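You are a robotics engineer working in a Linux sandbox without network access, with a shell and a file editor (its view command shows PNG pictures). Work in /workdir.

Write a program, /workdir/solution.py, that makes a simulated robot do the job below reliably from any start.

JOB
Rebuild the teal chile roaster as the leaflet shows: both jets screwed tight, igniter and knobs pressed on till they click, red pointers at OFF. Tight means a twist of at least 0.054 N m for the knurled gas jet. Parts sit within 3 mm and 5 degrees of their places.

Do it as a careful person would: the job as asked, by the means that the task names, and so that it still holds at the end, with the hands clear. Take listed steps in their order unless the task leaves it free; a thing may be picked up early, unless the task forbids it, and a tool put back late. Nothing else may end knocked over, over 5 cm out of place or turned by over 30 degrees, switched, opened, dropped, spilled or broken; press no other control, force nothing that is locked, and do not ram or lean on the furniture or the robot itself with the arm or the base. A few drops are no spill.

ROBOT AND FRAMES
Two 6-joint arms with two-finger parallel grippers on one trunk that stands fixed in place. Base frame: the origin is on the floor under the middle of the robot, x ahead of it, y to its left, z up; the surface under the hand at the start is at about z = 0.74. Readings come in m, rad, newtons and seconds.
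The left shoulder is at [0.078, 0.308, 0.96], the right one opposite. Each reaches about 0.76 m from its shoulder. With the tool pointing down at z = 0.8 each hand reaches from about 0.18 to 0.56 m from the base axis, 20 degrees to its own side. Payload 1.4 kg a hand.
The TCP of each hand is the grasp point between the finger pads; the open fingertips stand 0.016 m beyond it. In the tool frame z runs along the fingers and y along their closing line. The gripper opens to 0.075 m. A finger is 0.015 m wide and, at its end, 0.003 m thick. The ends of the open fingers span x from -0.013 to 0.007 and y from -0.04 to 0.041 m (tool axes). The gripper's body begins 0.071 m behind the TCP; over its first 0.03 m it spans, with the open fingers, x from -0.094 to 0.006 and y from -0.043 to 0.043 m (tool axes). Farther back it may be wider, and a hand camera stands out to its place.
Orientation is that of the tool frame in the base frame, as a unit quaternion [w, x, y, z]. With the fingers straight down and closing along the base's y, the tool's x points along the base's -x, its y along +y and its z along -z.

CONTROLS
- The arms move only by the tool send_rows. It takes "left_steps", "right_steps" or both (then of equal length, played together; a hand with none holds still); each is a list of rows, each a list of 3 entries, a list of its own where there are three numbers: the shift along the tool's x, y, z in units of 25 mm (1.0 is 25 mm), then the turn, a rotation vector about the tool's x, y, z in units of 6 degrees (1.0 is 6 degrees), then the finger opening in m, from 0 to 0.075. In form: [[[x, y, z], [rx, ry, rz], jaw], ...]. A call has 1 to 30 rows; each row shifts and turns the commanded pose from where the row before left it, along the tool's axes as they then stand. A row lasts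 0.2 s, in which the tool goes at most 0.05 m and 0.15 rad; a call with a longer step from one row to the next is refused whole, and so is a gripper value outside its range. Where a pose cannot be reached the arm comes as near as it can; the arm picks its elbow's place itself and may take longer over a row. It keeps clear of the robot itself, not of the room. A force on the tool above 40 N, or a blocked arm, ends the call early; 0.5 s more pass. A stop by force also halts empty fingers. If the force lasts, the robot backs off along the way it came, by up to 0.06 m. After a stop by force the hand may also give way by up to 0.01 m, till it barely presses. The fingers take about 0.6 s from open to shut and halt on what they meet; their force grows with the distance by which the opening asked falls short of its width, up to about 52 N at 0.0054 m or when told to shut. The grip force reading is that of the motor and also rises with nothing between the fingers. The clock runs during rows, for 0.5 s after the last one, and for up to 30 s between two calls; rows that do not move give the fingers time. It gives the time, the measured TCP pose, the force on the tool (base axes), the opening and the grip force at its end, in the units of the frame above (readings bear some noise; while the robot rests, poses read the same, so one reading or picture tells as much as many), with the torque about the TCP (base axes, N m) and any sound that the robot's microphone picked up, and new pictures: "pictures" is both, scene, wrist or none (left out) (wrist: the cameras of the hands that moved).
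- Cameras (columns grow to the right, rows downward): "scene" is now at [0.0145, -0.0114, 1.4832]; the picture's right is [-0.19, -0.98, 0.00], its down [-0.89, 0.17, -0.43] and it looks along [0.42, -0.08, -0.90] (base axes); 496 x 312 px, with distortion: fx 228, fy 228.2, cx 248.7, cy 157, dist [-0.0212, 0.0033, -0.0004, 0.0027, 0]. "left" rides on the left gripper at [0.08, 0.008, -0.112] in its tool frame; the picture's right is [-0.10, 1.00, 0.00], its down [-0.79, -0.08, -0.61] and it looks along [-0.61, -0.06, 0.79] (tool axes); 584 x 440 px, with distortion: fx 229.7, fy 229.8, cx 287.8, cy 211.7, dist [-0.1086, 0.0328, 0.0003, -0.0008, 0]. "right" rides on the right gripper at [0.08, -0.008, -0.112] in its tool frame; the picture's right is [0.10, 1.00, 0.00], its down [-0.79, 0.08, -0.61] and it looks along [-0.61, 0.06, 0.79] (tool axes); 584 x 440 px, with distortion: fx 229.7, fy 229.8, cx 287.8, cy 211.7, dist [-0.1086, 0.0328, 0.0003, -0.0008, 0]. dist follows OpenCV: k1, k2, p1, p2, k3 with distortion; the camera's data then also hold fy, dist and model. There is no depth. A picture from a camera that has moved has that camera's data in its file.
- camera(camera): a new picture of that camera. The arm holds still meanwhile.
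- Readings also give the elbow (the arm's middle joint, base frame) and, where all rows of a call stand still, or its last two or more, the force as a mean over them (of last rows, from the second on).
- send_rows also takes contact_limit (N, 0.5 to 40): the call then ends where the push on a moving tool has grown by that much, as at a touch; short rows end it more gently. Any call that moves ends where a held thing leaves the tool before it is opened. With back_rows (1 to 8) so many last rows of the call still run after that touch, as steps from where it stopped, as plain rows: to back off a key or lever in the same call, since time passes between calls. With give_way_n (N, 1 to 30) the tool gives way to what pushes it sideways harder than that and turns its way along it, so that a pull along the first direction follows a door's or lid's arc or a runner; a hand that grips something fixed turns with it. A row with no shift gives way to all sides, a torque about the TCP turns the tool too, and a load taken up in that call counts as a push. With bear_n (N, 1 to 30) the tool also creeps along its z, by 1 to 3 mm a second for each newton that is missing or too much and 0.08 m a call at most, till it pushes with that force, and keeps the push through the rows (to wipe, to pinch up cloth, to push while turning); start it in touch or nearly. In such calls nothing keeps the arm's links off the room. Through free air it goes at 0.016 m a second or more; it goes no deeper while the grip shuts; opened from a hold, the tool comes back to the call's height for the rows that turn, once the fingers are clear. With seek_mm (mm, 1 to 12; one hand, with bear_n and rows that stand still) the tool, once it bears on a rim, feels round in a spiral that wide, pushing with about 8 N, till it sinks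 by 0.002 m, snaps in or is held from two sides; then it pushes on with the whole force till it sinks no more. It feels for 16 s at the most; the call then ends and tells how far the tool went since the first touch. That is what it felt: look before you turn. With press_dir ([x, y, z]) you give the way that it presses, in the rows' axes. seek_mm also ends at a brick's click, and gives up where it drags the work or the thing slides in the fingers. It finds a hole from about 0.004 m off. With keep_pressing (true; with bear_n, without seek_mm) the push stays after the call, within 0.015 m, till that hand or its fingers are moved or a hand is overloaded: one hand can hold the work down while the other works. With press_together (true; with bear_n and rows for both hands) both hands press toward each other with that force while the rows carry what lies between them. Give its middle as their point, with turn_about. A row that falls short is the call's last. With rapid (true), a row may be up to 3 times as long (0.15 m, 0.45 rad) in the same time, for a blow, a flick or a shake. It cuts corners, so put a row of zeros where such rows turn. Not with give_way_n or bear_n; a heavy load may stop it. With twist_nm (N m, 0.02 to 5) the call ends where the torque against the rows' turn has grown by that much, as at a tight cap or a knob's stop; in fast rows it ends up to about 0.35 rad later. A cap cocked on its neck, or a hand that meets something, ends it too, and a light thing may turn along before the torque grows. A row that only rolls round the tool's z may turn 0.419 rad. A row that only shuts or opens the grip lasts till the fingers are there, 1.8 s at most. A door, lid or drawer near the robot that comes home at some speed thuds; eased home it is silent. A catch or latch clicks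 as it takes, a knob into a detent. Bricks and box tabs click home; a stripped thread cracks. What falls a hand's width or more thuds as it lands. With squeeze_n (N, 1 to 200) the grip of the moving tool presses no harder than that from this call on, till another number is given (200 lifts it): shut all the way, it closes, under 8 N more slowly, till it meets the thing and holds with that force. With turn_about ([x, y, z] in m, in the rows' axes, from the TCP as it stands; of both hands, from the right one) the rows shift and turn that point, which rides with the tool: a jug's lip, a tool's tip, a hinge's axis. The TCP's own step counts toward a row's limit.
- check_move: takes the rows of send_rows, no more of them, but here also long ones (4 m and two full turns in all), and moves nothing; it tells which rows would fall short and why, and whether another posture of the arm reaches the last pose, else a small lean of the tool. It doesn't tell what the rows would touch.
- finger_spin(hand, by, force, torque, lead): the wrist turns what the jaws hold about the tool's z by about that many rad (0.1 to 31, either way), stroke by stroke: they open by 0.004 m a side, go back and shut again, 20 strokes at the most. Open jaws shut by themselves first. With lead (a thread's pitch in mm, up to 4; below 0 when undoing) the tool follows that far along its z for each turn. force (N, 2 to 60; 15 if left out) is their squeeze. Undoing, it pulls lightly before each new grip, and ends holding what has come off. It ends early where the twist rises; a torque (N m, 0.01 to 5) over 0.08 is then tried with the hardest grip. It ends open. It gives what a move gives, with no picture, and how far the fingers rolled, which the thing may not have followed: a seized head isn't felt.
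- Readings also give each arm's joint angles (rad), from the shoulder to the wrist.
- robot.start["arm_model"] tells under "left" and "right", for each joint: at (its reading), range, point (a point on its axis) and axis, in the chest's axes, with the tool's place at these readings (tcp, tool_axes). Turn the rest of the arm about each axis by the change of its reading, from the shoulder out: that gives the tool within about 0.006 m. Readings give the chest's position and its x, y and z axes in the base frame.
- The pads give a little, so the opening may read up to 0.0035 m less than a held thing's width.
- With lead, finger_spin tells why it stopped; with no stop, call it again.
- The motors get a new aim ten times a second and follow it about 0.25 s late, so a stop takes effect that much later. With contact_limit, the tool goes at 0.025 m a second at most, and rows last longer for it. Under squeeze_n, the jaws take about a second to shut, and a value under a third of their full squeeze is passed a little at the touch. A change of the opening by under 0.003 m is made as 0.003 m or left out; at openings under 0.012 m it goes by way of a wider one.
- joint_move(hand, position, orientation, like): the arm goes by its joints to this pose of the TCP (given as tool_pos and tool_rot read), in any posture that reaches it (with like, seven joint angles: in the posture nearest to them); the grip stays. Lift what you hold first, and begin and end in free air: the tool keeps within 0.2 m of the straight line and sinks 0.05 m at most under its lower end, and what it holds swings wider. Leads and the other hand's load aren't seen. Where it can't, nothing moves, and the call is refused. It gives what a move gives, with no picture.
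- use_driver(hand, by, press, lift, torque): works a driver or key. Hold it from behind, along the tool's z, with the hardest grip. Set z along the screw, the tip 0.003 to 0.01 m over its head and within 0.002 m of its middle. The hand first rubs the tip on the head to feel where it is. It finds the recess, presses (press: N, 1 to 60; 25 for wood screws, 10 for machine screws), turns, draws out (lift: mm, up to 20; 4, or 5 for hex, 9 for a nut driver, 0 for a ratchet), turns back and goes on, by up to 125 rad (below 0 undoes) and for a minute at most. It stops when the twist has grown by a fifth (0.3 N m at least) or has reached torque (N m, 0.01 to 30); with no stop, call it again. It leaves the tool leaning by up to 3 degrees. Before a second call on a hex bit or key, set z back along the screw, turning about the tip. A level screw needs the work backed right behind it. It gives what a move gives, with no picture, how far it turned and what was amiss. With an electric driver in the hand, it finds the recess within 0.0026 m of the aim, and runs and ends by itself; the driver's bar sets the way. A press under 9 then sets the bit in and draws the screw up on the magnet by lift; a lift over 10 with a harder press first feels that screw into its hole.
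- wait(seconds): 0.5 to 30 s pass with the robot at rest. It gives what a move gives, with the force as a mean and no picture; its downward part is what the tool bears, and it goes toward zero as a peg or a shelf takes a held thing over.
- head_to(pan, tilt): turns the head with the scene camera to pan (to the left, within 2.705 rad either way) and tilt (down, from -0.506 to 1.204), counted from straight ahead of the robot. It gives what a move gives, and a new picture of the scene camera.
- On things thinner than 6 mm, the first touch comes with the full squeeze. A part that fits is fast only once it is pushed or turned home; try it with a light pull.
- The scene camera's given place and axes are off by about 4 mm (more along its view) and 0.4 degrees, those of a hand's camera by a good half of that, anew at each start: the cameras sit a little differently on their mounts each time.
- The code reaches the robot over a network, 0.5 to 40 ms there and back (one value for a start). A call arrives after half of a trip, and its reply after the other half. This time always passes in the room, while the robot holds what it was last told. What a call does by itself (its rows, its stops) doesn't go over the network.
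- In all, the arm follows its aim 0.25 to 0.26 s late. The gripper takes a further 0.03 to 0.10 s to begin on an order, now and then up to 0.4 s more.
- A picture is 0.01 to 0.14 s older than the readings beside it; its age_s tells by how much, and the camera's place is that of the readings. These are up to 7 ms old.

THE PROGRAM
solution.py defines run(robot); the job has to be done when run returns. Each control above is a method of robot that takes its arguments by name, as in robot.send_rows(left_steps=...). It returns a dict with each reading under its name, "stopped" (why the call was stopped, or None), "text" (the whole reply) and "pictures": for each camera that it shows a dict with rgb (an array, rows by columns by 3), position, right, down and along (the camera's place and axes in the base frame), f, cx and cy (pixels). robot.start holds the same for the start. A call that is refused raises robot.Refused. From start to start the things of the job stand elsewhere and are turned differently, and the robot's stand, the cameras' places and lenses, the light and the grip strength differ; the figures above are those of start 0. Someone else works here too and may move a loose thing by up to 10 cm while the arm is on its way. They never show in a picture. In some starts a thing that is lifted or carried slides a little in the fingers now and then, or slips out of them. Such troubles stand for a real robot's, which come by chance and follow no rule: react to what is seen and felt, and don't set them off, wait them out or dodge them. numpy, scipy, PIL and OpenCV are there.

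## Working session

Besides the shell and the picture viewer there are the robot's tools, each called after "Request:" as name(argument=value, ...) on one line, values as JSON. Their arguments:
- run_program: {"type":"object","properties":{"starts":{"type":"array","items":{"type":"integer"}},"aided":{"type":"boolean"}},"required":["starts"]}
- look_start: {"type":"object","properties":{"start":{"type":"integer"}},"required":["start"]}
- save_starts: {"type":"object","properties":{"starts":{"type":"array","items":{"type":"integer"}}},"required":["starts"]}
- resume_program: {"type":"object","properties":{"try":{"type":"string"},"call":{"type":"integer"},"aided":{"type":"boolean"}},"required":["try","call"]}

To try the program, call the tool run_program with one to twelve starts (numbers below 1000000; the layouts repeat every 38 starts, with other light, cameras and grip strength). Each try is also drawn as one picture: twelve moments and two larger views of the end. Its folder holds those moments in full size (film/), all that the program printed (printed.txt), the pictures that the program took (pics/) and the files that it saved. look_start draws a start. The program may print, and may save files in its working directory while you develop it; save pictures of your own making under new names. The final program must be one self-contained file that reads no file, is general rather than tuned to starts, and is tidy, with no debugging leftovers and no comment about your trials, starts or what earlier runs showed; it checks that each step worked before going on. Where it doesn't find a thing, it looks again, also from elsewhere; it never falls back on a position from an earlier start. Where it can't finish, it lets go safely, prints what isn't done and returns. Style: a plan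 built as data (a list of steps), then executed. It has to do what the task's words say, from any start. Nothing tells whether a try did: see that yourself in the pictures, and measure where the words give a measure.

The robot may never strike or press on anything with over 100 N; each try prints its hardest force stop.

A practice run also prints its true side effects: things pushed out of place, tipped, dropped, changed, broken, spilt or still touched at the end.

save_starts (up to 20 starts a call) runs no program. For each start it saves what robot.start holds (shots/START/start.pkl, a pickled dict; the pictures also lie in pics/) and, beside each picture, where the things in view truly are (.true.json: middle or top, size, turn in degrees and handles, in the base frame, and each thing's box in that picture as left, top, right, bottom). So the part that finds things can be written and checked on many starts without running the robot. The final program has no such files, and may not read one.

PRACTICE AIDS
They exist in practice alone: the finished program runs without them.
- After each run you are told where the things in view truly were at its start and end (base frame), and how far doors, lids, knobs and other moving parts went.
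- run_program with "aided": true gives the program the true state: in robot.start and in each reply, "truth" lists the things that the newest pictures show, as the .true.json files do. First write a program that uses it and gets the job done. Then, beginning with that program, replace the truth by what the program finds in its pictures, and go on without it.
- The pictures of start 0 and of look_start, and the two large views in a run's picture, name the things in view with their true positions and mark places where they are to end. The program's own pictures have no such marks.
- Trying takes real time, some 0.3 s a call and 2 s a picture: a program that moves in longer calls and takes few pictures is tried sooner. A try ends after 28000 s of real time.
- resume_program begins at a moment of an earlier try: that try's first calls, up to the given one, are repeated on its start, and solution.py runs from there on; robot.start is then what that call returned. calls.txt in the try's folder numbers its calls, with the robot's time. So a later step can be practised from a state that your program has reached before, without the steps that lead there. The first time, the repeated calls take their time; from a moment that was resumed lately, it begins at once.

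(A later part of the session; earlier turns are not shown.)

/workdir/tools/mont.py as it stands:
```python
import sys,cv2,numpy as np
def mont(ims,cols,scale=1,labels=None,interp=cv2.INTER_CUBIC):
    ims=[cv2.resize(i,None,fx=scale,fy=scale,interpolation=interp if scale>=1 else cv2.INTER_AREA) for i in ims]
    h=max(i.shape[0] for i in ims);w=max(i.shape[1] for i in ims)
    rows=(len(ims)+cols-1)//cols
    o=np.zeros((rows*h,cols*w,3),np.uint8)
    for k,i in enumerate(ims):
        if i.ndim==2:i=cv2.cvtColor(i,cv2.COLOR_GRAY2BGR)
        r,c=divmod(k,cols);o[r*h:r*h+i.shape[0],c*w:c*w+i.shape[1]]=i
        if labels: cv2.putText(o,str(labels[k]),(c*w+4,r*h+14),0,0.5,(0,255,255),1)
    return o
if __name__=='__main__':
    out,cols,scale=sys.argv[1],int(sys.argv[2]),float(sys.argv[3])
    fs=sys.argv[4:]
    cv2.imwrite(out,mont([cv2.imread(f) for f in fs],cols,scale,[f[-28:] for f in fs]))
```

```bash
cd /workdir; cat src/70_arm.py src/80_bench.py
```

```text
# ------------------------------------------------------------------ an arm

TRAVEL_HEIGHT = 845.0    # nothing of the hand or its load goes lower between two places
EASY_BEND = 0.85         # an elbow that is bent less reads badly and may stall
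DITHER = np.outer([1, -0.85, 0.7, -0.55, 0.4, -0.25, 0.1, 0], [12, 16, -16, 16, 16, 16]) / 1000


class Arm:
    """Moves one arm between true poses, through its joint angles."""

    def __init__(self, robot, side, calibration):
        self.robot, self.side, self.calibration = robot, side, calibration
        self.take(robot.start)
        self.mount = inv(forward(side, self.q)[0]) @ camera_pose(robot.start["pictures"][side])
        self.lens_shift = np.zeros(3)
        self.command = self.q     # the joint angles last asked for
        self.bias = np.zeros(6)   # by how much they lead the readings at rest
        self.jaw = 75.0           # the opening asked for
        self.load = None          # the part in the hand
        self.hold = None          # the grip that holds it
        self.held = np.eye(4)     # its pose in the tool frame
        self.weight = 0.0         # how much of it the arm bears
        self.clicks = 0

    def take(self, reply):
        read = frame(1000 * np.array(reply[self.side + "_tool_pos"]))
        w, x, y, z = reply[self.side + "_tool_rot"]
        read[:3, :3] = Rotation.from_quat([x, y, z, w]).as_matrix()
        self.reply, self.q = reply, inverse(self.side, read)
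        self.width = 1000 * reply[self.side + "_width"]

    @property
    def pose(self):
        return self.calibration.pose(self.side, self.q)

    def heading(self, point):
        return np.degrees(np.arctan2(*(point - SHOULDER[self.side])[1::-1]))

    def angles(self, poses, least_bend=LOW[2]):
        return self.calibration.angles(self.side, poses, least_bend)

    def strain(self, poses):
        """A cost for each pose that grows near the arm's limits and is infinite beyond them."""
        q = self.angles(poses, 0.0)
        margin = np.minimum(q - LOW, HIGH - q).min(-1)
        bend = np.minimum(q[..., 2], inverse(self.side, poses)[..., 2])
        cost = 100 * np.maximum(0, 1.05 - bend) ** 2 + 300 * np.maximum(0, 0.22 - margin) ** 2
        return np.where((margin > 0.03) & (bend > LOW[2]), cost, np.inf)

    def aim(self, pose, force=(0, 0, 0), least_bend=LOW[2]):
        """The joint angles to ask for, for the hand to carry its load at a pose and push so."""
        q = np.clip(self.angles(pose, least_bend), LOW, HIGH)
        lift = np.array([0, 0, self.weight])
        wrench = np.r_[lift + force, np.cross(pose[:3, :3] @ self.held[:3, 3], lift)]
        return q + self.bias + forward(self.side, q)[1].T @ wrench / STIFFNESS

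    def play(self, path, **options):
        """Send one row for each set of joint angles."""
        for first in range(0, len(path), 30):
            rows, pose = [], forward(self.side, self.command)[0]
            for self.command in np.clip(path[first:first + 30], LOW - 0.03, HIGH + 0.01):
                step = inv(pose) @ forward(self.side, self.command)[0]
                pose = pose @ step
                turn = Rotation.from_matrix(step[:3, :3]).as_rotvec(degrees=True)
                rows.append([(step[:3, 3] / 25).tolist(), (turn / 6).tolist(), self.jaw / 1000])
            self.take(self.robot.send_rows(**{self.side + "_steps": rows}, **options))
            self.clicks += any(sound in self.reply["text"] for sound in ("snap", "click"))
            if self.reply["stopped"]:
                self.command = self.q
                raise Trouble(f"the {self.side} arm stopped: {self.reply['stopped']}")

    def paced(self, path, pace):
        """Rows through these joint angles at up to so many mm a row, easing in and out."""
        path = np.array([self.command, *path])
        poses = [forward(self.side, q)[0] for q in path]
        steps = np.array([twist(b, a) for a, b in zip(poses, poses[1:])])
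        costs = np.max([norm(steps[:, :3]), 320 * norm(steps[:, 3:]),
                        250 * abs(np.diff(path, axis=0)).max(1)], 0) / pace
        marks = np.r_[0, np.cumsum(costs + 1e-6)]
        count = int(np.ceil(marks[-1])) + 2
        speeds = np.minimum(1, np.minimum(np.arange(count), np.arange(count)[::-1]) * 0.4 + 0.3)
        times = np.cumsum(speeds) / speeds.sum() * marks[-1]
        return np.transpose([np.interp(times, marks, joint) for joint in path.T])

    def follow(self, path, pace=40.0):
        self.play(self.paced(path, pace))

    def straight(self, start, end):
        """Joint angles along a line. Where it rises, the elbow is not stretched further."""
        lower = min(start, end, key=lambda pose: pose[2, 3])
        upright = norm(twist(end, start)[:2]) < 3
        least_bend = min(EASY_BEND, self.angles(lower)[2] - 0.15) if upright else 0
        step = twist(end, start)
        count = int(max(norm(step[:3]) / 15, norm(step[3:]) / 0.06)) + 1
        return [self.aim(nudge(start, step * k / count), least_bend=max(LOW[2], least_bend))
                for k in range(1, count + 1)]

    def line(self, pose, pace=25.0):
        self.follow(self.straight(self.pose, pose), pace)

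    def outline(self):
        """Points on the hand and its load, in the tool frame."""
        load = [carry(self.held, self.load.kind.surface)] if self.load else []
        return np.vstack([*hand_points(round(self.width)), *load])

    def travel(self, pose, relief):
        """Go straight up, across above everything on the way, and straight down to the pose."""
        points, floor = self.outline(), TRAVEL_HEIGHT

        def aloft(T):
            return raised(T, max(0, floor - carry(T, points)[:, 2].min()))

        def eased(T):
            return self.calibration.pose(self.side, self.angles(aloft(T), EASY_BEND))

        for floor in np.arange(floor, 1000, 12):
            q0, q1 = self.angles(eased(self.pose)), self.angles(eased(pose))
            across = np.array([eased(self.calibration.pose(self.side, q))
                               for q in np.linspace(q0, q1, int(abs(q1 - q0).max() / 0.05) + 2)])
            if relief.clearance(across, points, 22).min() > 20:
                break
        self.follow(self.straight(self.pose, aloft(self.pose)) + [self.aim(T) for T in across]
                    + self.straight(aloft(pose), pose))

    def settle(self, pose, within=0.6, tries=4, point=(0, 0, 0)):
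        """Shake the joints' friction off and correct until a point of the hand is in place."""
        for k in range(tries):
            self.play(self.aim(pose) + DITHER if k else
                      [*self.paced([self.aim(pose)], 20)[:-1], *self.aim(pose) + DITHER])
            lag = np.clip(self.angles(pose), LOW, HIGH) - self.q
            self.bias = np.clip(self.bias + (0.5 if k else 0.8) * lag, -0.08, 0.08)
            error = carry(pose, point) - carry(self.pose, point)
            if norm(error[:2]) < within and abs(error[2]) < 2 * within:
                break

    def relax(self):
        """Stop pushing and carrying, so that the arm does not spring when it lets go."""
        self.weight = 0.0
        self.follow([self.q + self.bias], 20)

    def grip(self, opening, **options):
        self.jaw = float(np.clip(opening, 0, 75))
        self.play([self.command], **options)

    def shoot(self, bodies):
        picture = self.robot.camera(camera=self.side)["pictures"][self.side]
        self.q = inverse(self.side, camera_pose(picture) @ inv(self.mount))
        self.calibration.moved_to(self.side, self.q)
        shot = Shot(picture, None)
        self.locate(shot, bodies)
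        return shot

    def locate(self, shot, bodies):
        """Give a shot the camera's pose and the bodies in view, as they are known by now."""
        hand = self.pose
        load = [(self.load.kind.shape, hand @ self.held)] if self.load else []
        shot.pose = hand @ frame(self.lens_shift) @ self.mount
        shot.bodies = [(hand_shape(round(self.width)), hand), *load, *bodies]

    def spread_at(self, point):
        """The covariance with which the camera tells the pose of a thing at this point."""
        return self.calibration.spread(self.calibration.sensitivity(self.side, self.q, point))


# --------------------------------------------------------------- the bench

TABLE_PLACES = grid((490, 0), (330, 570), 3).reshape(-1, 3)
VIEW_ATTITUDES = np.array([hand_pose((0, 0, 0), yaw, lean) @ at(0, 0, 0, roll)
                           for yaw in range(-75, 76, 25) for lean in range(0, 61, 5)
                           for roll in range(-90, 91, 30)])


class Bench:
    """Both arms, and what their cameras have told about the things on the table."""

    def __init__(self, robot):
        self.robot, self.calibration = robot, Calibration()
        self.arms = [Arm(robot, side, self.calibration) for side in SHOULDER]
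        self.loose = []     # parts that lie about, or on the roaster but not for good yet
        self.fitted = []    # steps that are done

    @property
    def roaster(self):
        return self.calibration.place(ROASTER)

    def fixtures(self):
        return ([(landmark.shape, self.calibration.place(landmark)) for landmark in LANDMARKS]
                + [(step.kind.shape, self.roaster @ step.seat) for step in self.fitted])

    def bodies(self, without=None):
        return self.fixtures() + [(part.kind.shape, part.pose) for part in self.loose
                                  if part is not without]

    def relief(self, without=None):
        return Relief([*self.bodies(without), (KEEP_OUT, self.calibration.place(BOARD))])

    def free_seats(self, kind):
        return [self.roaster @ step.seat for step in PLAN
                if step.kind is kind and step not in self.fitted]

    def homes(self, kind):
        return [self.calibration.place(STAND) @ home for home in kind.homes]

    def nearer_arm(self, point):
        return min(self.arms, key=lambda arm: norm(point - SHOULDER[arm.side]))

    # Moving the cameras

    def park(self, arm):
        sign = np.sign(SHOULDER[arm.side][1])
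        pose = hand_pose((250, 450 * sign, 960), 40 * sign, 10)
        if norm(arm.pose[:3, 3] - pose[:3, 3]) > 60:
            arm.travel(pose, self.relief())

    def move(self, arm, pose):
        """Get the other arm out of the way and bring this one to a pose."""
        self.park(self.arms[arm is self.arms[0]])
        arm.travel(pose, self.relief())

    def viewpoint(self, arm, point, distance, direction):
        """A pose from which the hand camera sees a point past the fingers, about so."""
        attitudes = at(0, 0, 0, arm.heading(point)) @ VIEW_ATTITUDES
        sights = attitudes[:, :3, :3] @ (-0.27, 0, 0.96)
        slant = np.degrees(np.arccos(np.clip(sights @ direction / norm(direction), -1, 1)))
        relief, points, options = self.relief(), arm.outline(), []
        for back in (0, 30, 60, 120):
            poses = attitudes.copy()
            poses[:, :3, 3] = point - (distance + back) * sights - poses[:, :3, :3] @ arm.mount[:3, 3]
            cost = slant + 0.15 * back + 3 * arm.strain(poses) + 3 * norm(arm.angles(poses) - arm.q)
            cost[relief.clearance(poses, points, 22) < 20] = np.inf
            options.append((cost.min(), poses[cost.argmin()]))
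        cost, pose = min(options, key=lambda option: option[0])
        if cost == np.inf:
            raise Unseen("no view of the place can be reached")
        return pose

    def look(self, arm, point, distance, direction=(0, 0, -1)):
        if not arm.load:
            arm.jaw = 75.0
        self.move(arm, self.viewpoint(arm, point, distance, np.array(direction)))
        arm.play([arm.command])
        return self.shoot(arm)

    def shoot(self, arm):
        """Take a picture and correct the calibration by the landmarks in it."""
        shot = arm.shoot(self.bodies())
        shot.landmarks = [landmark for landmark in LANDMARKS if self.sight(arm, shot, landmark)]
        return shot

    # Landmarks

    def sight(self, arm, shot, landmark, reach=0):
        """Measure a landmark where it is expected, or up to so far from there."""
        calibration = self.calibration
        calibration.doubt(landmark, 0.15, 0.04)
        expected = calibration.place(landmark)
        H = calibration.sensitivity(arm.side, arm.q, expected[:3, 3], landmark)
        doubt = calibration.spread(H)
        try:
            fits = [fit_edges(shot, landmark, expected, 4 * doubt, (6, 4, 2, 2))]
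            if reach and fits[0].score < 0.55:
                fits += [fit_edges(shot, landmark, guess, 4 * doubt + spread(10, 1, 0.2, 3),
                                   (10, 8, 6, 4, 3, 2, 2))
                         for guess in landmark.candidates(shot, expected, reach, reach / 10,
                                                          range(-9, 10, 3), 5)]
        except Unseen:
            return False
        fit = max(fits, key=lambda fit: fit.score)
        seen = twist(fit.pose, expected)
        surprise = seen @ inv(doubt) @ seen
        note("sight " + landmark.name, shot, landmark, fit, seen, surprise)
        if fit.score < 0.42 or fit.count < 60 or (surprise > 30 and fit.score < 0.55):
            return False
        if surprise > 30:
            calibration.doubt(landmark, norm(seen[:2]), abs(np.degrees(seen[5])))
        calibration.update(H, seen, fit.information / (4 if landmark is ROASTER else 16))
        arm.locate(shot, self.bodies())
        return True

    def survey_roaster(self, arm):
        for distance, direction in ((240, (0, 0, -1)), (320, (0, 0, -1)), (220, (1, 0, -2))):
            shot = self.look(arm, carry(self.roaster, (-30, 0, 0)), distance, direction)
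            if ROASTER in shot.landmarks or self.sight(arm, shot, ROASTER, 55):
                return
        self.find_landmarks()
        raise Trouble("the roaster was not where it had been")

    def find_landmarks(self):
        """Find the roaster, the board and the stand with the head's camera."""
        for arm in self.arms:
            self.park(arm)
        missing = list(LANDMARKS)
        for pan, tilt in ((0, 0.95), (0.35, 0.85), (-0.35, 0.85)):
            picture = self.robot.head_to(pan=pan, tilt=tilt)["pictures"]["scene"]
            shot = Shot(picture, camera_pose(picture))
            for landmark in list(missing):
                fit = overview(shot, landmark)
                note("overview " + landmark.name, shot, landmark, fit)
                if fit.score > 0.35:
                    self.calibration.put(landmark, fit.pose, 8, 1.5)
                    missing.remove(landmark)
            if not missing:
                return
        raise Trouble(f"the {missing[0].name} is not in sight")

    def place_lens(self, arm):
        """Measure where the hand camera sits, by its own fingers over the bare table."""
        sign = np.sign(SHOULDER[arm.side][1])
        for y in (300, 360, 240):
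            self.move(arm, hand_pose((260, y * sign, 910), -90 * sign))
            shot, hand = arm.shoot([]), arm.pose
            fit = fit_edges(shot, Fingers(arm.width), hand, spread(3, 3, 0.01, 0.01), (10, 6, 4, 2, 2))
            note("fingers", shot, None, fit, (inv(fit.pose) @ hand)[:3, 3])
            if fit.score > 0.55:
                arm.lens_shift += (inv(fit.pose) @ hand)[:3, 3]
                return
        raise Trouble(f"the {arm.side} fingers can't be made out")

    # Parts

    def rest(self, kind, pose):
        """The pose in which a part would lie about here, and whether it would lie level."""
        for home in self.homes(kind) + self.free_seats(kind):
            if norm(home[:2, 3] - pose[:2, 3]) < 6 and pose[2, 2] > 0.9:
                return at(*pose[:2, 3], home[2, 3], yaw_of(pose)), True
        ground = Relief(self.fixtures())
        for rest in kind.rests:
            if abs(rest[2, 2] - pose[2, 2]) < 0.5:
                placed = pose @ inv(rest)
                under = carry(rest, kind.surface)
                high = ground.height(carry(placed, under[under[:, 2] < 2])).max()
                if ground.height(circle(placed[:3, 3], 4, 3)).min() > high - 1:
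                    return at(*placed[:2, 3], high, yaw_of(placed)) @ rest, True
        return pose, False

    def examine(self, arm, shot, kind, pose):
        """Fit a part to a picture, starting from about this pose."""
        for reaches in ((9, 6, 4, 3, 2), (3, 2, 2)):
            pose, level = self.rest(kind, kind.best_turn(shot, pose))
            doubt = spread(6, 0.5, 0.5, 8) if level else spread(6, 3, 8, 8)
            fit = fit_edges(shot, kind, pose, doubt + arm.spread_at(pose[:3, 3]), reaches)
            pose = fit.pose
        return fit

    def missing(self, kind):
        there = self.loose + self.fitted + [arm.load for arm in self.arms if arm.load]
        return kind.count - sum(thing.kind is kind for thing in there)

    def take_stock(self, arm, shot):
        """Measure the known parts in a picture anew, and look for those that are missing."""
        shot.blank(self.fixtures())
        for part in [part for part in self.loose if part.kind.in_view(shot, part.pose)]:
            fit = self.examine(arm, shot, part.kind, part.pose)
            note("again " + part.kind.name, shot, part.kind, fit)
            if fit.score > 0.45:
                part.pose = self.rest(part.kind, fit.pose)[0]
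            elif fit.count > 15:
                self.loose.remove(part)
        arm.locate(shot, self.bodies())
        shot.blank(self.bodies())
        for kind in KINDS:
            self.admit(arm, shot, kind, self.homes(kind))
            if self.missing(kind):
                places = self.open_places(shot)
                self.admit(arm, shot, kind, [guess for rest in kind.rests for guess in
                                             kind.guesses(shot, headings(rest, ROUND, 15), places, 4)])

    def open_places(self, shot):
        """Places in a picture where no known part lies."""
        places = TABLE_PLACES.copy()
        places[:, 2] = Relief(self.fixtures()).height(places)
        places = places[(self.relief().height(places) == places[:, 2]) & (norm(places - shot.eye) < 420)]
        return places[shot.inside(shot.project(places))]

    def admit(self, arm, shot, kind, guesses):
        """Take on the missing parts that a picture shows near these guesses, the clearest first."""
        def evidence(fit):
            return fit.score + kind.likeness(shot, fit.pose)[0]

        fits = [self.examine(arm, shot, kind, guess) for guess in guesses
                if self.missing(kind) and kind.in_view(shot, guess)]
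        for fit in sorted(fits, key=evidence, reverse=True):
            note("stock " + kind.name, shot, kind, fit, evidence(fit))
            if self.missing(kind) and fit.score > 0.45 and fit.count > 15 and evidence(fit) > kind.enough:
                self.loose.append(Part(kind, self.rest(kind, fit.pose)[0]))
                arm.locate(shot, self.bodies())
                shot.blank([(kind.shape, fit.pose)])

    def survey_parts(self):
        for landmark, x in ((STAND, -20), (STAND, 160), (BOARD, -110), (BOARD, 70)):
            point = carry(self.calibration.place(landmark), (x, 0, 10))
            arm = self.nearer_arm(point)
            self.take_stock(arm, self.look(arm, point, 260))

    def search(self, kind, near):
        """Look over the table, the nearest places first, until a part of this kind is known."""
        points = grid((460, 0), (220, 420), (220, 210)).reshape(-1, 3) + (0, 0, TABLE + 20)
        for point in [near, *sorted(points, key=lambda point: norm(point - near))]:
            if any(part.kind is kind for part in self.loose):
                return
            arm = self.nearer_arm(point)
            self.take_stock(arm, self.look(arm, point, 260))
        raise Trouble(f"no {kind.name} is to be found")


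def overview(shot, landmark):
    """The best fit of a landmark anywhere in a picture of the whole table."""
    fits = [Fit(None, 0.0, 0, None)]
    for yaw in (0, 180) if landmark is ROASTER else (0,):
        middle = at(520, 0, landmark.level, yaw)
        for rough in landmark.candidates(shot, middle, (200, 420), 12, (-5, 5), 2):
            fits += [fit_edges(shot, landmark, guess, spread(10, 2, 0.5, 5), (6, 4, 3, 2, 2))
                     for guess in landmark.candidates(shot, rough, 16, 4, range(-15, 16, 3), 1)]
    return max(fits, key=lambda fit: fit.score)
```

```bash
cd /workdir; cat src/82_route.py src/90_plan.py; cat tools/build.py; cat tools/dv.py
```

```text
# ----------------------------------------------------- planning the grasps

EXTRA_MOVE = 25.0    # the cost of setting a part down once more
HOPELESS = 200.0


def hand_costs(arm, poses, opening, relief):
    """What it costs to bring the open hand down to each of these poses."""
    lean = np.degrees(np.arccos(np.clip(-poses[..., 2, 2], -1, 1)))
    cost = arm.strain(poses) + 0.5 * np.minimum(arm.strain(raised(poses, 25)), 100) + 0.15 * lean
    near = (cost < np.inf) & (lean < 74)
    tips, rest = hand_points(opening)
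    for points, margin, room, price in ((tips, 1, 1.5, 100), (tips, 4, 0, 0.5),
                                        (rest, 4, 3, 30), (rest, 9, 15, 0.5)):
        lack = np.maximum(0, room - relief.clearance(poses[near], points, margin))
        cost[near] += price * np.minimum(lack, 10)
    return np.where(near, cost, np.inf)


class Route:
    """The cheapest way of a part to its seat, if need be with a new grasp on the way."""

    def __init__(self, bench, part, step):
        self.part, self.kind = part, part.kind
        self.relief, self.crowded = bench.relief(without=part), bench.relief()
        self.ways = list(itertools.product(bench.arms, self.kind.grips))
        self.stations = [bench.roaster @ step.seat]
        self.solve()
        if self.cost > EXTRA_MOVE + 10:
            self.stations += self.spare_seats(bench) + self.spare_places(bench)
            self.solve()

    def spare_seats(self, bench):
        others = [other.pose for other in bench.loose if other is not self.part]
        return [seat @ at(0, 0, 0, turn) for seat in bench.free_seats(self.kind)
                if all(norm((seat - pose)[:3, 3]) > 20 for pose in others)
                for turn in self.kind.spare_turns]

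    def spare_places(self, bench):
        """Poses on bare table near the robot."""
        radius = int(norm(self.kind.surface[:, :2]).max())
        places = grid((380, 0), (160, 420), 20).reshape(-1, 3) + (0, 0, TABLE)
        places = places[(self.relief.height(places, radius + 25) == TABLE) & (places[:, 0] > 180 + radius)]
        if len(places) == 0 or self.kind.spare_turns:
            return []
        crowding = sum(self.relief.height(places, radius + more) > TABLE for more in (50, 80))
        merit = -abs(places[:, 0] - 300) - abs(abs(places[:, 1]) - 200) / 2 - 60 * crowding
        return [frame(places[k]) @ attitude for k in best_apart(places, merit, 120, 5)
                for rest in self.kind.rests for attitude in headings(rest, self.kind.symmetry, 30)]

    def costs(self, arm, grip, pose, grasps, relief):
        """Rows for the part's equal turns, and columns for the grasps."""
        return hand_costs(arm, pose @ self.kind.turns[:, None] @ grasps, grip.opening, relief)

    def solve(self):
        """Find what it costs to go on from each station, and the best first grasp."""
        tables = [np.array([self.costs(arm, grip, station, grip.poses, self.relief).min(0)
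                            for station in self.stations]) for arm, grip in self.ways]
        self.onward = np.r_[0, np.full(len(self.stations) - 1, np.inf)]
        for _ in range(4):
            after = [(1.5 * table + self.onward[:, None]).min(0) for table in tables]
            again = np.min([(table + then).min(1) for table, then in zip(tables, after)], 0)
            self.onward = np.minimum(self.onward, again + EXTRA_MOVE)
        options = []
        for (arm, grip), then in zip(self.ways, after):
            cost = self.costs(arm, grip, self.part.pose, grip.poses, self.relief) + then
            turn, grasp = np.unravel_index(cost.argmin(), cost.shape)
            options.append((cost.min(), arm, grip, self.kind.turns[turn] @ grip.poses[grasp]))
        self.cost, self.arm, self.grip, self.grasp = min(options, key=lambda option: option[0])

    def destination(self, arm):
        """Where to set down the part as it now sits in the hand, and at which of its equal turns."""
        cost = np.array([1.5 * self.costs(arm, arm.hold, station, inv(arm.held)[None], self.relief)[:, 0]
                         for station in self.stations]) + self.onward[:, None]
        station, turn = np.unravel_index(cost.argmin(), cost.shape)
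        return cost.min(), self.stations[station], self.kind.turns[turn]


# ---------------------------------------------------------------- the plan

@dataclass(eq=False)
class Step:
    name: str
    kind: Kind
    seat: np.ndarray
    fasten: object = None


def slot(angle):
    return at(0, 0, 0, angle) @ at(101.65, 0, 1, 180)


screw = press = None
PLAN = [
    Step("screw in the left gas jet", JET, at(*STUDS[0], 3), screw),
    Step("screw in the right gas jet", JET, at(*STUDS[1], 3), screw),
    Step("press in the igniter", IGNITER, at(*SOCKET, 2), press),
    Step("set the burner body over the jets", BURNER, at(0, 0, 0)),
    Step("set on the large flame ring", LARGE_RING, at(0, 0, 24)),
    Step("set on the large flame cover", LARGE_COVER, at(0, 0, 32)),
    Step("set on the small flame ring", SMALL_RING, at(0, 0, 36)),
    Step("set on the small flame cover", SMALL_COVER, at(0, 0, 43.5)),
    Step("put in the back left pan support", SUPPORT, slot(45)),
    Step("put in the back right pan support", SUPPORT, slot(315)),
    Step("put in the front left pan support", SUPPORT, slot(135)),
    Step("put in the front right pan support", SUPPORT, slot(225)),
    Step("press on the left knob", KNOB, at(*STEMS[0], 3), press),
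    Step("press on the right knob", KNOB, at(*STEMS[1], 3), press),
    Step("lay the screen on the supports", SCREEN, at(0, 0, 70.5, -90)),
]
import glob,sys
src=''.join(open(f).read() for f in sorted(glob.glob('/workdir/src/*.py')))
open('/workdir/tools/core.py','w').write(src)
if 'final' in sys.argv: open('/workdir/solution.py','w').write(src.rstrip()+'\n')
print(src.count('\n'),'lines')
"""dev helpers around core"""
import sys; sys.path.insert(0,'/workdir/tools')
from core import *
import core, pickle, glob, time, os
from mont import mont
np.set_printoptions(precision=1,suppress=True,linewidth=170)
def save(f,im): cv2.imwrite('/workdir/v/'+f,im[...,::-1])
def load(run,start='*'): return pickle.load(open(glob.glob(f'/workdir/runs/{run:03d}_*{start}/log.pkl')[0],'rb'))
def fmt(T): return '(%.1f %.1f %.1f | yaw %.1f tilt %.1f)'%(*T[:3,3],yaw_of(T),tilt_of(T))
def fmtw(d): return '(%.1f %.1f %.1f | %.1f %.1f %.1f)'%(*d[:3],*np.degrees(d[3:]))
def true_roaster(truth):
    t=[t for t in truth if t['name']=='chile roaster'][0]
    return at(t['centre'][0]*1000,t['centre'][1]*1000,800,t['yaw']+90)@at(23,0,0)
def dots(im,px,col,scale,r=6):
    for q in px:
        if np.isfinite(q).all() and abs(q).max()<2000: cv2.circle(im,tuple((((q+.5)*scale-.5)*8).round().astype(int)),r,col,-1,cv2.LINE_AA,3)
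def big(shot,scale=2,gamma=0.75): return cv2.resize((255*(shot.rgb/255.)**gamma).astype(np.uint8),None,fx=scale,fy=scale,interpolation=cv2.INTER_CUBIC)
def draw(shot,model,pose,scale=2,im=None):
    im=big(shot,scale) if im is None else im
    P,px,n,off,w=model.measure(shot,pose,2); ok=(w>0.2)&(abs(off)<1)
    dots(im,px[ok],(0,255,0),scale); dots(im,px[~ok],(255,0,0),scale); return im
def wire(shot,shape,pose,scale=2,im=None,col=(255,0,255),step=2,hide=True):
    im=big(shot,scale) if im is None else im
    P=carry(pose,np.vstack([s.edges(carry(inv(pose),shot.eye),step) for s in shape])[:,:3])
    if hide:
        r=P-shot.eye; P=P[cast([(shape,pose)],shot.eye,r/norm(r)[:,None])[0]>norm(r)-0.5]
    dots(im,shot.project(P),col,scale,5); return im
def crop(im,shot,p,half,scale):
    c=((shot.project(p)+.5)*scale).astype(int); h=int(half*scale)
    im=cv2.copyMakeBorder(im,4*h,4*h,4*h,4*h,cv2.BORDER_CONSTANT); c=np.clip(c,-2*h,[im.shape[1]-6*h,im.shape[0]-6*h])+4*h
    return im[c[1]-h:c[1]+h,c[0]-h:c[0]+h]
class Fake:
    def __init__(s,start): s.start=start

class Rec:
    """records calls, keeps truth, numbers calls"""
    def __init__(s,robot): s._r=robot; s.start=robot.start; s.log=[('start',{},robot.start)]; s.n=0; s.truth=list(robot.start.get('truth') or []); s.t=0; s.notes=[]
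    def __getstate__(s): return dict(start=s.start,n=s.n,truth=s.truth,t=s.t)
    def __setstate__(s,d): s.__dict__.update(d); s.log=[]; s.notes=[]
    def __getattr__(s,name):
        if name.startswith('_'): raise AttributeError(name)
        if name=='Refused': return s._r.Refused
        def f(**k):
            r=getattr(s._r,name)(**k); s.n+=1; s.log.append((name,k,r)); s.t=r.get('time_s',s.t)
            if r.get('truth'): s.truth=r['truth']
            extra=' | '.join(l for l in r['text'].split('\n') if l.strip() and not l.startswith(('left_','right_','chest','time_s','head pan','left joints','right joints')))
            if extra and name not in('camera','head_to') or r.get('stopped'): print(f'   #{s.n} t{s.t:.0f} {name}: {extra[:400]}')
            return r
        return f
REC=[None]
def say(*a): print(f'#{REC[0].n} t{REC[0].t:.0f}',*a,flush=True)
def _note(tag,*a):
    rec=REC[0]
    if len(a)>=3 and isinstance(a[2],Fit):
        shot,model,fit=a[:3]; say(tag,fmt(fit.pose),'score %.2f n %d'%(fit.score,fit.count),*[fmtw(x) if isinstance(x,np.ndarray) and x.shape==(6,) else x for x in a[3:]])
        keep(tag,shot,fit.pose)
    else: say(tag,*[fmt(x) if isinstance(x,np.ndarray) and x.shape==(4,4) else fmtw(x) if isinstance(x,np.ndarray) and x.shape==(6,) else '%.2f'%x if isinstance(x,float) else x for x in a])
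def keep(tag,shot,pose=None,**k):
    rec=REC[0]
    rec.notes.append(dict(tag=tag,n=rec.n,pic=dict(rgb=shot.rgb,f=shot.focal[0],fy=shot.focal[1],cx=shot.centre[0],cy=shot.centre[1],dist=shot.dist),cam=shot.pose.copy(),bodies=list(shot.bodies),pose=pose,truth=rec.truth,**k))
core.note=_note
def reshot(n): return Shot(n['pic'],n['cam'],n['bodies'])
def notes(run,start='*'): return pickle.load(open(glob.glob(f'/workdir/runs/{run:03d}_*{start}/notes.pkl')[0],'rb'))
def begin(robot,state=None):
    if state:
        b=pickle.load(open(glob.glob('/workdir/runs/'+state)[0],'rb')); b.robot._r=robot; REC[0]=b.robot; return b
    REC[0]=Rec(robot); return Bench(REC[0])
def mark(b,tag=''):
    pickle.dump(b,open(f'state{REC[0].n}.pkl','wb')); say('== checkpoint',tag)
def end():
    rec=REC[0]; pickle.dump(rec.notes,open('notes.pkl','wb'))
    pickle.dump([(n,k,{a:b for a,b in r.items() if a!='pictures'}) for n,k,r in rec.log],open('log.pkl','wb'))
def things(name): return [t for t in REC[0].truth if t['name']==name]
def show(arm,tag,T=None):
    r=arm.reply; h=arm.side; J=forward(h,arm.q)[1]; W=np.linalg.solve(J.T,STIFFNESS*(arm.command-arm.bias-arm.q))
    say(tag,h,fmt(arm.pose),'' if T is None else 'err '+fmtw(twist(arm.pose,T)),'F',np.array(r.get(h+'_mean force',r[h+'_wrist_force'])),'Fk',W[:3],'Tz',r[h+'_torque'][2],'w %.1f'%arm.width,'g',r[h+'_grip_force'])
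def plane(shot,T,xr,yr,res=0.2,step=10,gamma=0.6,vertical=False):
    """picture laid on the x-y plane of T (or its x-z plane), x to the right, y/z up, with a grid"""
    xs=np.arange(xr[0],xr[1],res); ys=np.arange(yr[1],yr[0],-res); X,Y=np.meshgrid(xs,ys)
    P=np.stack([X,0*X,Y] if vertical else [X,Y,0*X],-1)
    im=cv2.remap((255*(shot.rgb/255.)**gamma).astype(np.uint8),shot.project(carry(T,P)).astype(np.float32),None,cv2.INTER_CUBIC); o=im.copy()
    for x in np.arange(np.ceil(xr[0]/step)*step,xr[1],step):
        c=int(round((x-xr[0])/res)); cv2.line(o,(c,0),(c,len(ys)),(0,0,255)); [cv2.putText(k,'%d'%x,(c+1,10),0,.35,(0,0,255)) for k in(o,im)]
    for y in np.arange(np.ceil(yr[0]/step)*step,yr[1],step):
        c=int(round((yr[1]-y)/res)); cv2.line(o,(0,c),(len(xs),c),(0,0,255)); [cv2.putText(k,'%d'%y,(0,c-1),0,.35,(0,0,255)) for k in(o,im)]
    return cv2.addWeighted(im,.75,o,.25,0)
def facing(shot,p):
    """frame at p whose x-z plane faces the camera"""
    d=np.array(p)-shot.eye; return at(*p,np.degrees(np.arctan2(d[1],d[0]))-90)
def tpose(t): return at(*(1000*np.array(t['centre'])),t['yaw'])
def nearest(name,p): 
    c=things(name)
    return min(c,key=lambda t:norm(1000*np.array(t['centre'])-p)) if c else None
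def tshow(b,name,p):
    t=nearest(name,np.array(p))
    if t is None: return say(name,'not in truth')
    TR=[x for x in REC[0].truth if x['name']=='chile roaster']
    TR=true_roaster(TR) if TR else b.roaster
    say('   truth',name,1000*np.array(t['centre']),'yaw',t['yaw'],'tilt',t['tilt'],'z',t['foot_top_z'],'size',t['size'],'| on roaster',carry(inv(TR),1000*np.array(t['centre'])),'roaster',fmt(TR))
def snap(b,arm,tag,name=None):
    s=b.shoot(arm); keep(tag,s,arm.pose,width=arm.width)
    if name: tshow(b,name,arm.pose[:3,3])
    return s
def resync(arm):
    q=Rotation.from_matrix(arm.read[:3,:3]).as_quat()
    arm.take(arm.robot.joint_move(hand=arm.side,position=(arm.read[:3,3]/1000).tolist(),orientation=[q[3],*q[:3]]))
    arm.command=arm.q
def dmont(run,out,idx=None,half=110,scale=2,cols=4,p=(0,0,10),start='*'):
    N=notes(run,start); ims=[];lab=[]
    for i,n in enumerate(N):
        if idx is not None and i not in idx: continue
        if idx is None and n['tag']=='roaster': continue
        s=reshot(n); ims.append(crop(big(s,scale),s,carry(s.bodies[0][1],p),half,scale)[...,::-1]); lab.append(f"{i} {n['tag']} #{n['n']}")
    cv2.imwrite('/workdir/v/'+out,mont(ims,cols,1,lab))
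def spin(b,arm,P,total0=0):
    """P(z,yaw); returns when tight"""
    mid=np.degrees(np.arctan2(*(P(0,0)[:3,3]-SHOULDER[arm.side])[1::-1])); cur=mid; total=total0; hits=0
    while total<1400:
        z=max(3.5,6-total/360)
        arm.grip(23)
        arm.follow([arm.angles(P(z,y))+arm.bias for y in np.linspace(cur,mid+100,20)],46); cur=mid+100
        arm.settle(P(z,cur),within=1.2,tries=2)
        arm.grip(0,squeeze_n=20)
        while cur>mid-90:
            d=min(cur-(mid-100),max(20,980-total))
            arm.play([arm.angles(P(z,y))+arm.bias for y in np.linspace(cur,cur-d,int(d/7.5)+2)[1:]]); cur-=d; total+=d
            tz=arm.reply[arm.side+'_torque'][2]; lag=(arm.command-arm.bias-arm.q)[5]*1000
            say('spin %.0f Tz %.2f lag %.1f w %.1f'%(total,tz,lag,arm.width),fmtw(twist(arm.pose,P(z,cur))))
            hits=hits+1 if (tz-0.045)/0.16+(lag-7)/16>1.1 else 0
            if hits==2: arm.relax(); arm.grip(23); return True
    return False
def lower(arm,P,zs,amp=0.5):
    for z in zs:
        arm.play(arm.angles(P(z))+arm.bias+amp*DITHER); show(arm,f'z{z}',P(0))
def layout(s):
    import json
    out={}
    for f in sorted(glob.glob(f'/workdir/shots/{s}/pics/*.true.json')):
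        d=json.load(open(f)); d=d if isinstance(d,list) else d['things']
        for t in d: out[(t['name'],tuple(t['centre']))]=t
    return list(out.values())
def xpick(b,arm,name,W,opening,sq=40,up=25):
    arm.jaw=opening; b.use(arm).travel(raised(W,up)); arm.settle(raised(W,up),tries=1); snap(b,arm,'above')
    arm.line(W); arm.settle(W,within=1,tries=2); show(arm,'at',W)
    arm.grip(0,squeeze_n=sq); show(arm,'gripped',W); snap(b,arm,'gripped',name)
    arm.line(raised(W,40)); arm.settle(raised(W,40),tries=1); arm.play([arm.command]*3); show(arm,'lifted',raised(W,40)); snap(b,arm,'lifted',name)
def xput(b,arm,name,P,hover,offsets,depth=-3):
    """P(z,d) hand pose"""
    arm.travel(P(hover+10,(0,0))); arm.settle(P(hover+10,(0,0)),tries=2); b.sight_roaster(arm,snap(b,arm,'over',name))
    for d in offsets:
        arm.line(P(hover,d)); arm.settle(P(hover,d),tries=2); snap(b,arm,'hover',name)
        for z in np.linspace(hover,depth,4)[1:]: arm.play(arm.angles(P(z,d))+arm.bias+0.6*DITHER)
        show(arm,f'down {d}',P(0,(0,0))); snap(b,arm,f'down{d}',name)
def xrelease(b,arm,name,opening):
    T=arm.pose; arm.follow([arm.angles(T)+arm.bias],20); arm.grip(opening); arm.line(raised(T,30)); snap(b,arm,'released',name); mark(b,name)
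KINDNAMES={'knurled gas jet':'JET','spark igniter':'IGNITER','burner body':'BURNER','large flame ring':'LARGE_RING','large flame cover':'LARGE_COVER','small flame ring':'SMALL_RING','small flame cover':'SMALL_COVER','pan support':'SUPPORT','gas knob':'KNOB','roasting screen':'SCREEN'}
def kind_of(t): return getattr(core,KINDNAMES[t['name']])
def part_pose(t):
    c=1000*np.array(t['centre']); n=t['name']; h={'knurled gas jet':16,'spark igniter':32,'burner body':43,'large flame cover':12,'pan support':77,'gas knob':28,'roasting screen':36}.get(n,14)
    if n=='spark igniter' and t['tilt']>45: return at(*c,t['yaw'])@frame(w=(0,np.pi/2,0))@at(0,0,-16)
    T=at(*c,t['yaw'])@at(0,0,-h/2)
    if n=='pan support': return T@at(0,0,0,180)@at(-19.5,0,0)
    if n=='roasting screen': return T@at(-36,0,0)
    return T@at(0,0,0,90)
def set32(): return pickle.load(open('/workdir/tools/set32.pkl','rb'))
def setshot(o): return Shot(o['pic'],o['cam'],[(hand_shape(o['width']),o['hand'])] if 'hand' in o else [])
```

```bash
cd /workdir; grep -n "def drag" -A75 src_old/80_bench.py; cat tools/fake.py; cat tools/pr.sh; ls runs; cat solution.py | tail -40
```

```text
112:    def drag(self, arm, shift):
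113-        """Pull what the hand holds along the table, building up the force that it takes."""
114-        goal, force = frame(shift) @ arm.pose, 9.0
115-        for _ in range(14):
116-            left = (goal - arm.pose)[:3, 3] * (1, 1, 0)
117-            if left @ shift < 8 * norm(shift):
118-                break
119-            way = left / norm(left)
120-            aim = frame(-way * max(0, norm(left) - 20)) @ goal
121-            arm.follow([arm.pushing(aim, way * force + (0, 0, 6))], 15)
122-            force = np.clip(force + 0.15 * (aim - arm.pose)[:3, 3] @ way, 0, 17)
123-        note("drag", arm.pose, twist(arm.pose, goal), force, arm.width, arm.reply[arm.side + "_wrist_force"])
124-        arm.relax()
125-
126-    def roaster_grasp(self, arm):
127-        """A grasp on the fitting that is nearest to the robot on the roaster's middle line."""
128-        yaw, sign = yaw_of(self.roaster), -np.sign(SHOULDER[arm.side][1])
129-        if abs(yaw) < 90:
130-            point, yaw, width = (*SOCKET, 1.0), 45 * sign, 18.8
131-        else:
132-            point, yaw, width = (42.6, 0, 0.5), wrap(yaw + 180) + 90 * sign, 4.8
133-        for lean in range(0, 50, 3):
134-            grasp = pinch(carry(self.roaster, point), yaw, lean)
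135-            if arm.margin(raised(grasp, 20)) > 0.1:
136-                return inv(self.roaster) @ grasp, width
137-        raise Trouble("the roaster is out of reach")
138-
139-    def bring_roaster(self):
140-        """Slide the roaster straight in, to where upright hands can work on it."""
141-        arm = self.arms[int(self.roaster[1, 3] < 20)]
142-        lane = carry(self.roaster, (-32, 0, 0))[1]
143-        goal = 345 if abs(yaw_of(self.roaster)) < 90 else 320
144-        for _ in range(7):
145-            if self.roaster[0, 3] < goal + 15:
146-                return
147-            grasp, width = self.roaster_grasp(arm)
148-            arm.jaw = width + 14
149-            self.use(arm).travel(raised(self.roaster @ grasp, 20), low=True)
150-            arm.settle(raised(self.roaster @ grasp, 20), tries=1)
151-            self.sight_roaster(arm, self.shoot(arm))
152-            arm.line(self.roaster @ grasp)
153-            arm.settle(self.roaster @ grasp, within=1.5, tries=2)
154-            arm.grip(0, squeeze_n=200)
155-            start = arm.pose
156-            if abs(arm.width - width) < 4:
157-                length = min(100, self.roaster[0, 3] - goal + 4)
158-                try:
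159-                    self.drag(arm, np.array([-length, np.clip(lane - start[1, 3], -10, 10), 0]))
160-                except Trouble as trouble:
161-                    note("drag", trouble)
162-            self.calibration.move_roaster(frame((arm.pose - start)[:3, 3]) @ self.roaster, 6, 3)
163-            arm.grip(width + 14)
164-            arm.line(raised(arm.pose, 35))
165-            if not self.sight_roaster(arm, self.shoot(arm)):
166-                self.survey_roaster(arm)
167-        raise Trouble("the roaster can't be brought within reach")
168-
169-
import sys; sys.path.insert(0,'/workdir/tools')
from dv import *
core.note=lambda *a:None
START=pickle.load(open('/workdir/shots/0/start.pkl','rb'))
def fake_bench(s,drag=True,L=None):
    b=Bench(Fake(START)); L=L or layout(s); c=b.calibration; rng=np.random.default_rng(s)
    R=true_roaster(L)
    if drag: R[0,3]=345 if abs(yaw_of(R))<90 else 320
    c.put(ROASTER,R,1,1)
    sup=sorted([part_pose(t) for t in L if t['name']=='pan support'],key=lambda T:T[1,3])
    S=sup[0]@at(0,109,-6); S=at(*S[:2,3],740,wrap(yaw_of(S),180)); c.put(STAND,S,1,1); c.put(BOARD,at(S[0,3]+112,S[1,3]+590,740),1,1)
    for t in L:
        if t['name'] in KINDNAMES:
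            T=part_pose(t); k=kind_of(t)
            if k is IGNITER and t['tilt']>45: T=at(*(1000*np.array(t['centre'][:2])),740,rng.uniform(0,360))@k.rests[1]
            if k is KNOB: T=T@at(0,0,0,rng.choice([0,180]))
            if k is not SUPPORT: b.loose.append(Part(k,T))
    b.loose+=[Part(SUPPORT,h) for h in b.homes(SUPPORT)]
    for k in(JET,IGNITER):
        for h in b.homes(k):
            if b.missing(k) and all(norm((p.pose-h)[:3,3])>10 for p in b.loose): b.loose.append(Part(k,h))
    return b
def lean(T): return np.degrees(np.arccos(-T[2,2]))
if __name__=='__main__':
    for s in map(int,sys.argv[1:]):
        b=fake_bench(s); out=[]; t0=time.time()
        for step in PLAN:
            txt=''
            for n in range(5):
                r=min((Route(b,p,step) for p in b.loose if p.kind is step.kind),key=lambda r:r.cost)
                if r.cost>HOPELESS: txt+=' FAIL%.0f'%r.cost; break
                a=r.arm; W=r.part.pose@r.grasp; a.hold=r.grip; a.held=inv(r.grasp)
                c,st,turn=r.destination(a)
                txt+=('%.0f'%r.cost if n==0 else '+')+a.side[0].upper()+'%.0f/%.1f'%(lean(W),a.angles(W)[2])
                r.part.pose=st
                if st is r.stations[0]: break
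            b.loose.remove(r.part); b.fitted.append(step); out.append(txt)
        print(s,' '.join(out),'t%.0f'%(time.time()-t0),flush=True)
#!/bin/bash
cat /workdir/runs/$1*/printed.txt | sed 's/\(right\|left\) ([^)]*)//; s/size.*on roaster/R/; s/ roaster (.*//' | cut -c1-${2:-200}
002_start1
004_start2
005_start2
006_start31
007_start2
008_start2
009_start1
009_start11
009_start25
009_start32
009_start4
009_start9
010_start2
011_start2
012_start2
013_start2
014_start2
015_start2
016_start2
017_start2
018_start2
019_start2
020_start2
021_start2
022_start2
023_start2
024_start2
025_start2
026_start2
027_start2
028_start2
029_start2
030_start2
031_start2
032_start1
032_start11
032_start12
032_start17
032_start4
032_start6
032_start7
032_start9
033_start1
033_start6
import sys; sys.path.insert(0,'/workdir/tools')
from dv import *
import core
def run(robot):
    b=begin(robot); L,R=b.arms; rb=REC[0]
    try:
        core.TRAVEL_HEIGHT=945
        for arm in b.arms: b.park(arm)
        rb.head_to(pan=0,tilt=0.95); truth=list(rb.truth); pickle.dump(truth,open('truth.pkl','wb')); lane=true_roaster(truth)[1,3]
        def P(r,az,z,lean,roll=0):
            p=SHOULDER['left']*[1,1,0]+[r*np.cos(np.radians(az)),r*np.sin(np.radians(az)),z]
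            return hand_pose(p,az,lean)@at(0,0,0,roll)
        def shot(tag):
            s=L.shoot(); keep(tag,s,L.pose,read=L.read.copy(),q=L.q.copy(),cmd=L.command.copy(),t=rb.t,F=L.reply['left_wrist_force'],Tq=L.reply['left_torque'])
        def go(*a):
            L.line(P(*a),40); L.play([L.command]); shot(str(a))
        az=np.degrees(np.arctan2(lane+230-300,450))
        L.travel(P(400,az,900,10)); L.play([L.command]); shot('first')
        for r in(440,480,500): go(r,az,900,10)
        for w in(1,5): L.take(rb.wait(seconds=w)); shot('wait')
        for r in(470,440,400,350,300,250): go(r,az,900,10)
        go(480,az,900,10)
        for w in(1,5): L.take(rb.wait(seconds=w)); shot('wait')
        go(400,az,900,10)
        for z in(950,860): go(400,az,z,10)
        for lean in(0,20,30,40): go(400,az,880,lean)
        for r in(480,560,620): go(r,az,880,40)
        go(480,az,880,25)
        for a in(-25,-40): go(480,a,880,25)
        go(400,-40,880,10); go(330,-45,880,10); go(400,-40,880,10,50); go(400,-40,880,10,-50); go(400,-40,880,10)
        go(400,az,900,10)
    finally: end()
```

View /workdir/start0/pics/000_scene.png

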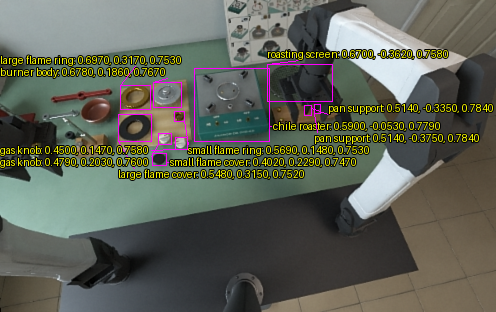

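```bash
cd /workdir; grep -l "spin" runs/*/printed.txt; grep -h "spin" runs/01[89]*/printed.txt | cut -c1-120 | tail -42; sed -n 1,200p runs/019_start2/solution.py | tail -45
```

```text
runs/015_start2/printed.txt
runs/016_start2/printed.txt
runs/019_start2/printed.txt
runs/021_start2/printed.txt
#202 t340 spin 980 Tz 0.07 lag 9.6 w 13.4 (1.1 1.1 -1.7 | -0.5 -0.2 0.8)
#207 t352 spin 1000 Tz 0.04 lag 6.3 w 13.4 (-0.1 1.4 0.2 | 0.2 -0.1 0.5)
#208 t353 spin 1020 Tz 0.07 lag 8.8 w 13.4 (0.6 1.4 0.8 | 0.1 -0.3 0.7)
#209 t354 spin 1040 Tz 0.11 lag 10.3 w 13.2 (1.4 0.8 0.6 | 0.2 -0.3 0.6)
#210 t355 spin 1060 Tz 0.11 lag 8.0 w 13.2 (0.8 1.5 0.2 | -0.1 -0.3 0.7)
#211 t356 spin 1080 Tz 0.13 lag 20.7 w 13.2 (1.4 1.2 0.0 | 0.1 -0.4 1.4)
#212 t358 spin 1100 Tz 0.23 lag 25.1 w 14.0 (2.6 1.7 0.4 | 0.2 -0.3 1.5)
import sys; sys.path.insert(0,'/workdir/tools')
from dv import *
def run(robot):
    b=begin(robot,'017*/state195.pkl'); L,R=b.arms; rb=REC[0]
    b.calibration.state[[6,30,48]]-=4
    try:
        name='knurled gas jet'
        R.line(raised(R.pose,2)); 
        P=lambda z,yaw: pinch(carry(b.roaster,(-0.5,22.5,z)),yaw)
        R.follow([R.angles(P(4,y))+R.bias for y in np.linspace(-55,47,12)],46)
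        spin(b,R,P,789); snap(b,R,'tight',name)
        R.line(raised(R.pose,30))
        G=pinch((473,-174,766),20); R.jaw=35
        R.travel(raised(G,25)); R.settle(raised(G,25)); snap(b,R,'above',name)
        R.line(G); R.settle(G); show(R,'at',G)
        R.grip(0,squeeze_n=20); R.line(raised(G,40)); snap(b,R,'lifted',name)
        for dx in (5,3.5,2):
            P=lambda z: pinch(carry(b.roaster,(-0.5+dx,-22.5,z+4)),45)
            R.travel(P(12),low=True); R.settle(P(12)); b.sight_roaster(R,snap(b,R,'over',name)); R.settle(P(12)); 
            lower(R,P,(7,4,1,-2)); snap(b,R,'down%.1f'%dx,name); mark(b,str(dx))
            R.line(P(14)); show(R,'up',P(14)); snap(b,R,'up',name)
    finally: end()
```

```bash
cd /workdir; for r in 015 016 021; do echo == $r; grep -h "spin" runs/$r*/printed.txt | cut -c1-150 | tail -40; done; cat runs/028_start2/solution.py | tail -30
```

```text
== 015
   #158 t268 finger_spin: fingers rolled: 0.279 | strokes: 1 | stopped: the grip shut on nothing
   #160 t270 finger_spin: fingers rolled: 0.0 | strokes: 0 | stopped: the jaws are shut, and hold nothing
   #162 t272 finger_spin: fingers rolled: 0.0 | strokes: 0 | stopped: the jaws are shut, and hold nothing
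== 016
   #159 t248 finger_spin: fingers rolled: 0.506 | strokes: 1
   #161 t282 finger_spin: fingers rolled: 1.1 | strokes: 4 | stopped: the arm has no room for the strokes
   #163 t320 finger_spin: fingers rolled: 0.035 | strokes: 2 | stopped: the grip shut on nothing
   #165 t322 finger_spin: fingers rolled: 0.0 | strokes: 0 | stopped: the jaws are shut, and hold nothing
   #167 t324 finger_spin: fingers rolled: 0.0 | strokes: 0 | stopped: the jaws are shut, and hold nothing
== 021
#275 t464 spin 200 Tz 0.08 lag 0.9 w 13.2 (1.8 -0.9 -2.7 | -0.7 -0.6 0.2)
#280 t480 spin 400 Tz 0.07 lag 1.0 w 14.0 (2.1 -0.7 -1.4 | -0.3 -0.5 0.0)
#285 t496 spin 600 Tz 0.10 lag 0.7 w 13.2 (2.7 -1.4 -2.2 | -0.5 -0.4 -0.1)
#291 t515 spin 800 Tz 0.12 lag -0.1 w 14.0 (2.3 -0.9 0.3 | -0.3 -0.5 -0.1)
#297 t533 spin 980 Tz 0.09 lag 7.9 w 13.2 (2.4 -0.1 -0.8 | -0.5 -0.7 0.6)
#298 t534 spin 1000 Tz 0.12 lag 2.0 w 13.2 (1.5 -0.4 -1.1 | -0.5 -0.7 0.3)
#303 t546 spin 1020 Tz 0.11 lag 13.0 w 14.0 (0.4 0.8 -1.1 | 0.3 -0.2 0.8)
#304 t547 spin 1040 Tz 0.11 lag 8.5 w 14.0 (1.7 1.4 -0.7 | 0.3 -0.2 0.5)
#305 t548 spin 1060 Tz 0.01 lag 2.9 w 13.7 (1.8 1.6 -0.7 | 0.2 -0.4 0.2)
#306 t549 spin 1080 Tz 0.08 lag 14.4 w 13.2 (2.4 1.6 -1.1 | 0.2 -0.4 0.9)
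#307 t550 spin 1100 Tz 0.13 lag 18.5 w 13.2 (3.2 1.2 -1.3 | 0.4 -0.6 1.0)
    spin(b,R,P,0); snap(b,R,'tight',name)
  File "/workdir/tools/dv.py", line 126, in spin
import sys; sys.path.insert(0,'/workdir/tools')
from dv import *
def run(robot):
    b=begin(robot,'026*/state672.pkl'); L,R=b.arms; rb=REC[0]
    try:
        name='gas knob'; G=pinch((0,0,16),0,0); arm=L
        T=arm.pose
        for f in(5,9,13,17,21,25,29):
            arm.follow([arm.pushing(T,np.array([0,0,-f]))],15); arm.play([arm.command]*2); show(arm,f'push {f}',T)
            if 'snap' in arm.reply['text'] or f in (13,21,29): snap(b,arm,f'push{f}',name)
        arm.relax(); xrelease(b,L,name,30)
        X=at(397,273,744,17)
        xpick(b,L,name,X@G,32,200)
        P=lambda z,y:b.roaster@at(-139.8,-56,z,y)@G
        arm.travel(P(34,0)); arm.settle(P(34,0),tries=2); b.sight_roaster(arm,snap(b,arm,'over',name))
        for y in(-30,-15,-8,0):
            arm.line(P(22,y)); arm.settle(P(22,y),tries=3); snap(b,arm,'hover',name)
            for z in (14,8,0): arm.play(arm.angles(P(z,y))+arm.bias+0.6*DITHER)
            show(arm,f'down {y}',P(0,y)); snap(b,arm,f'down{y}',name)
        mark(b,'knob2 down')
    finally: end()
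```

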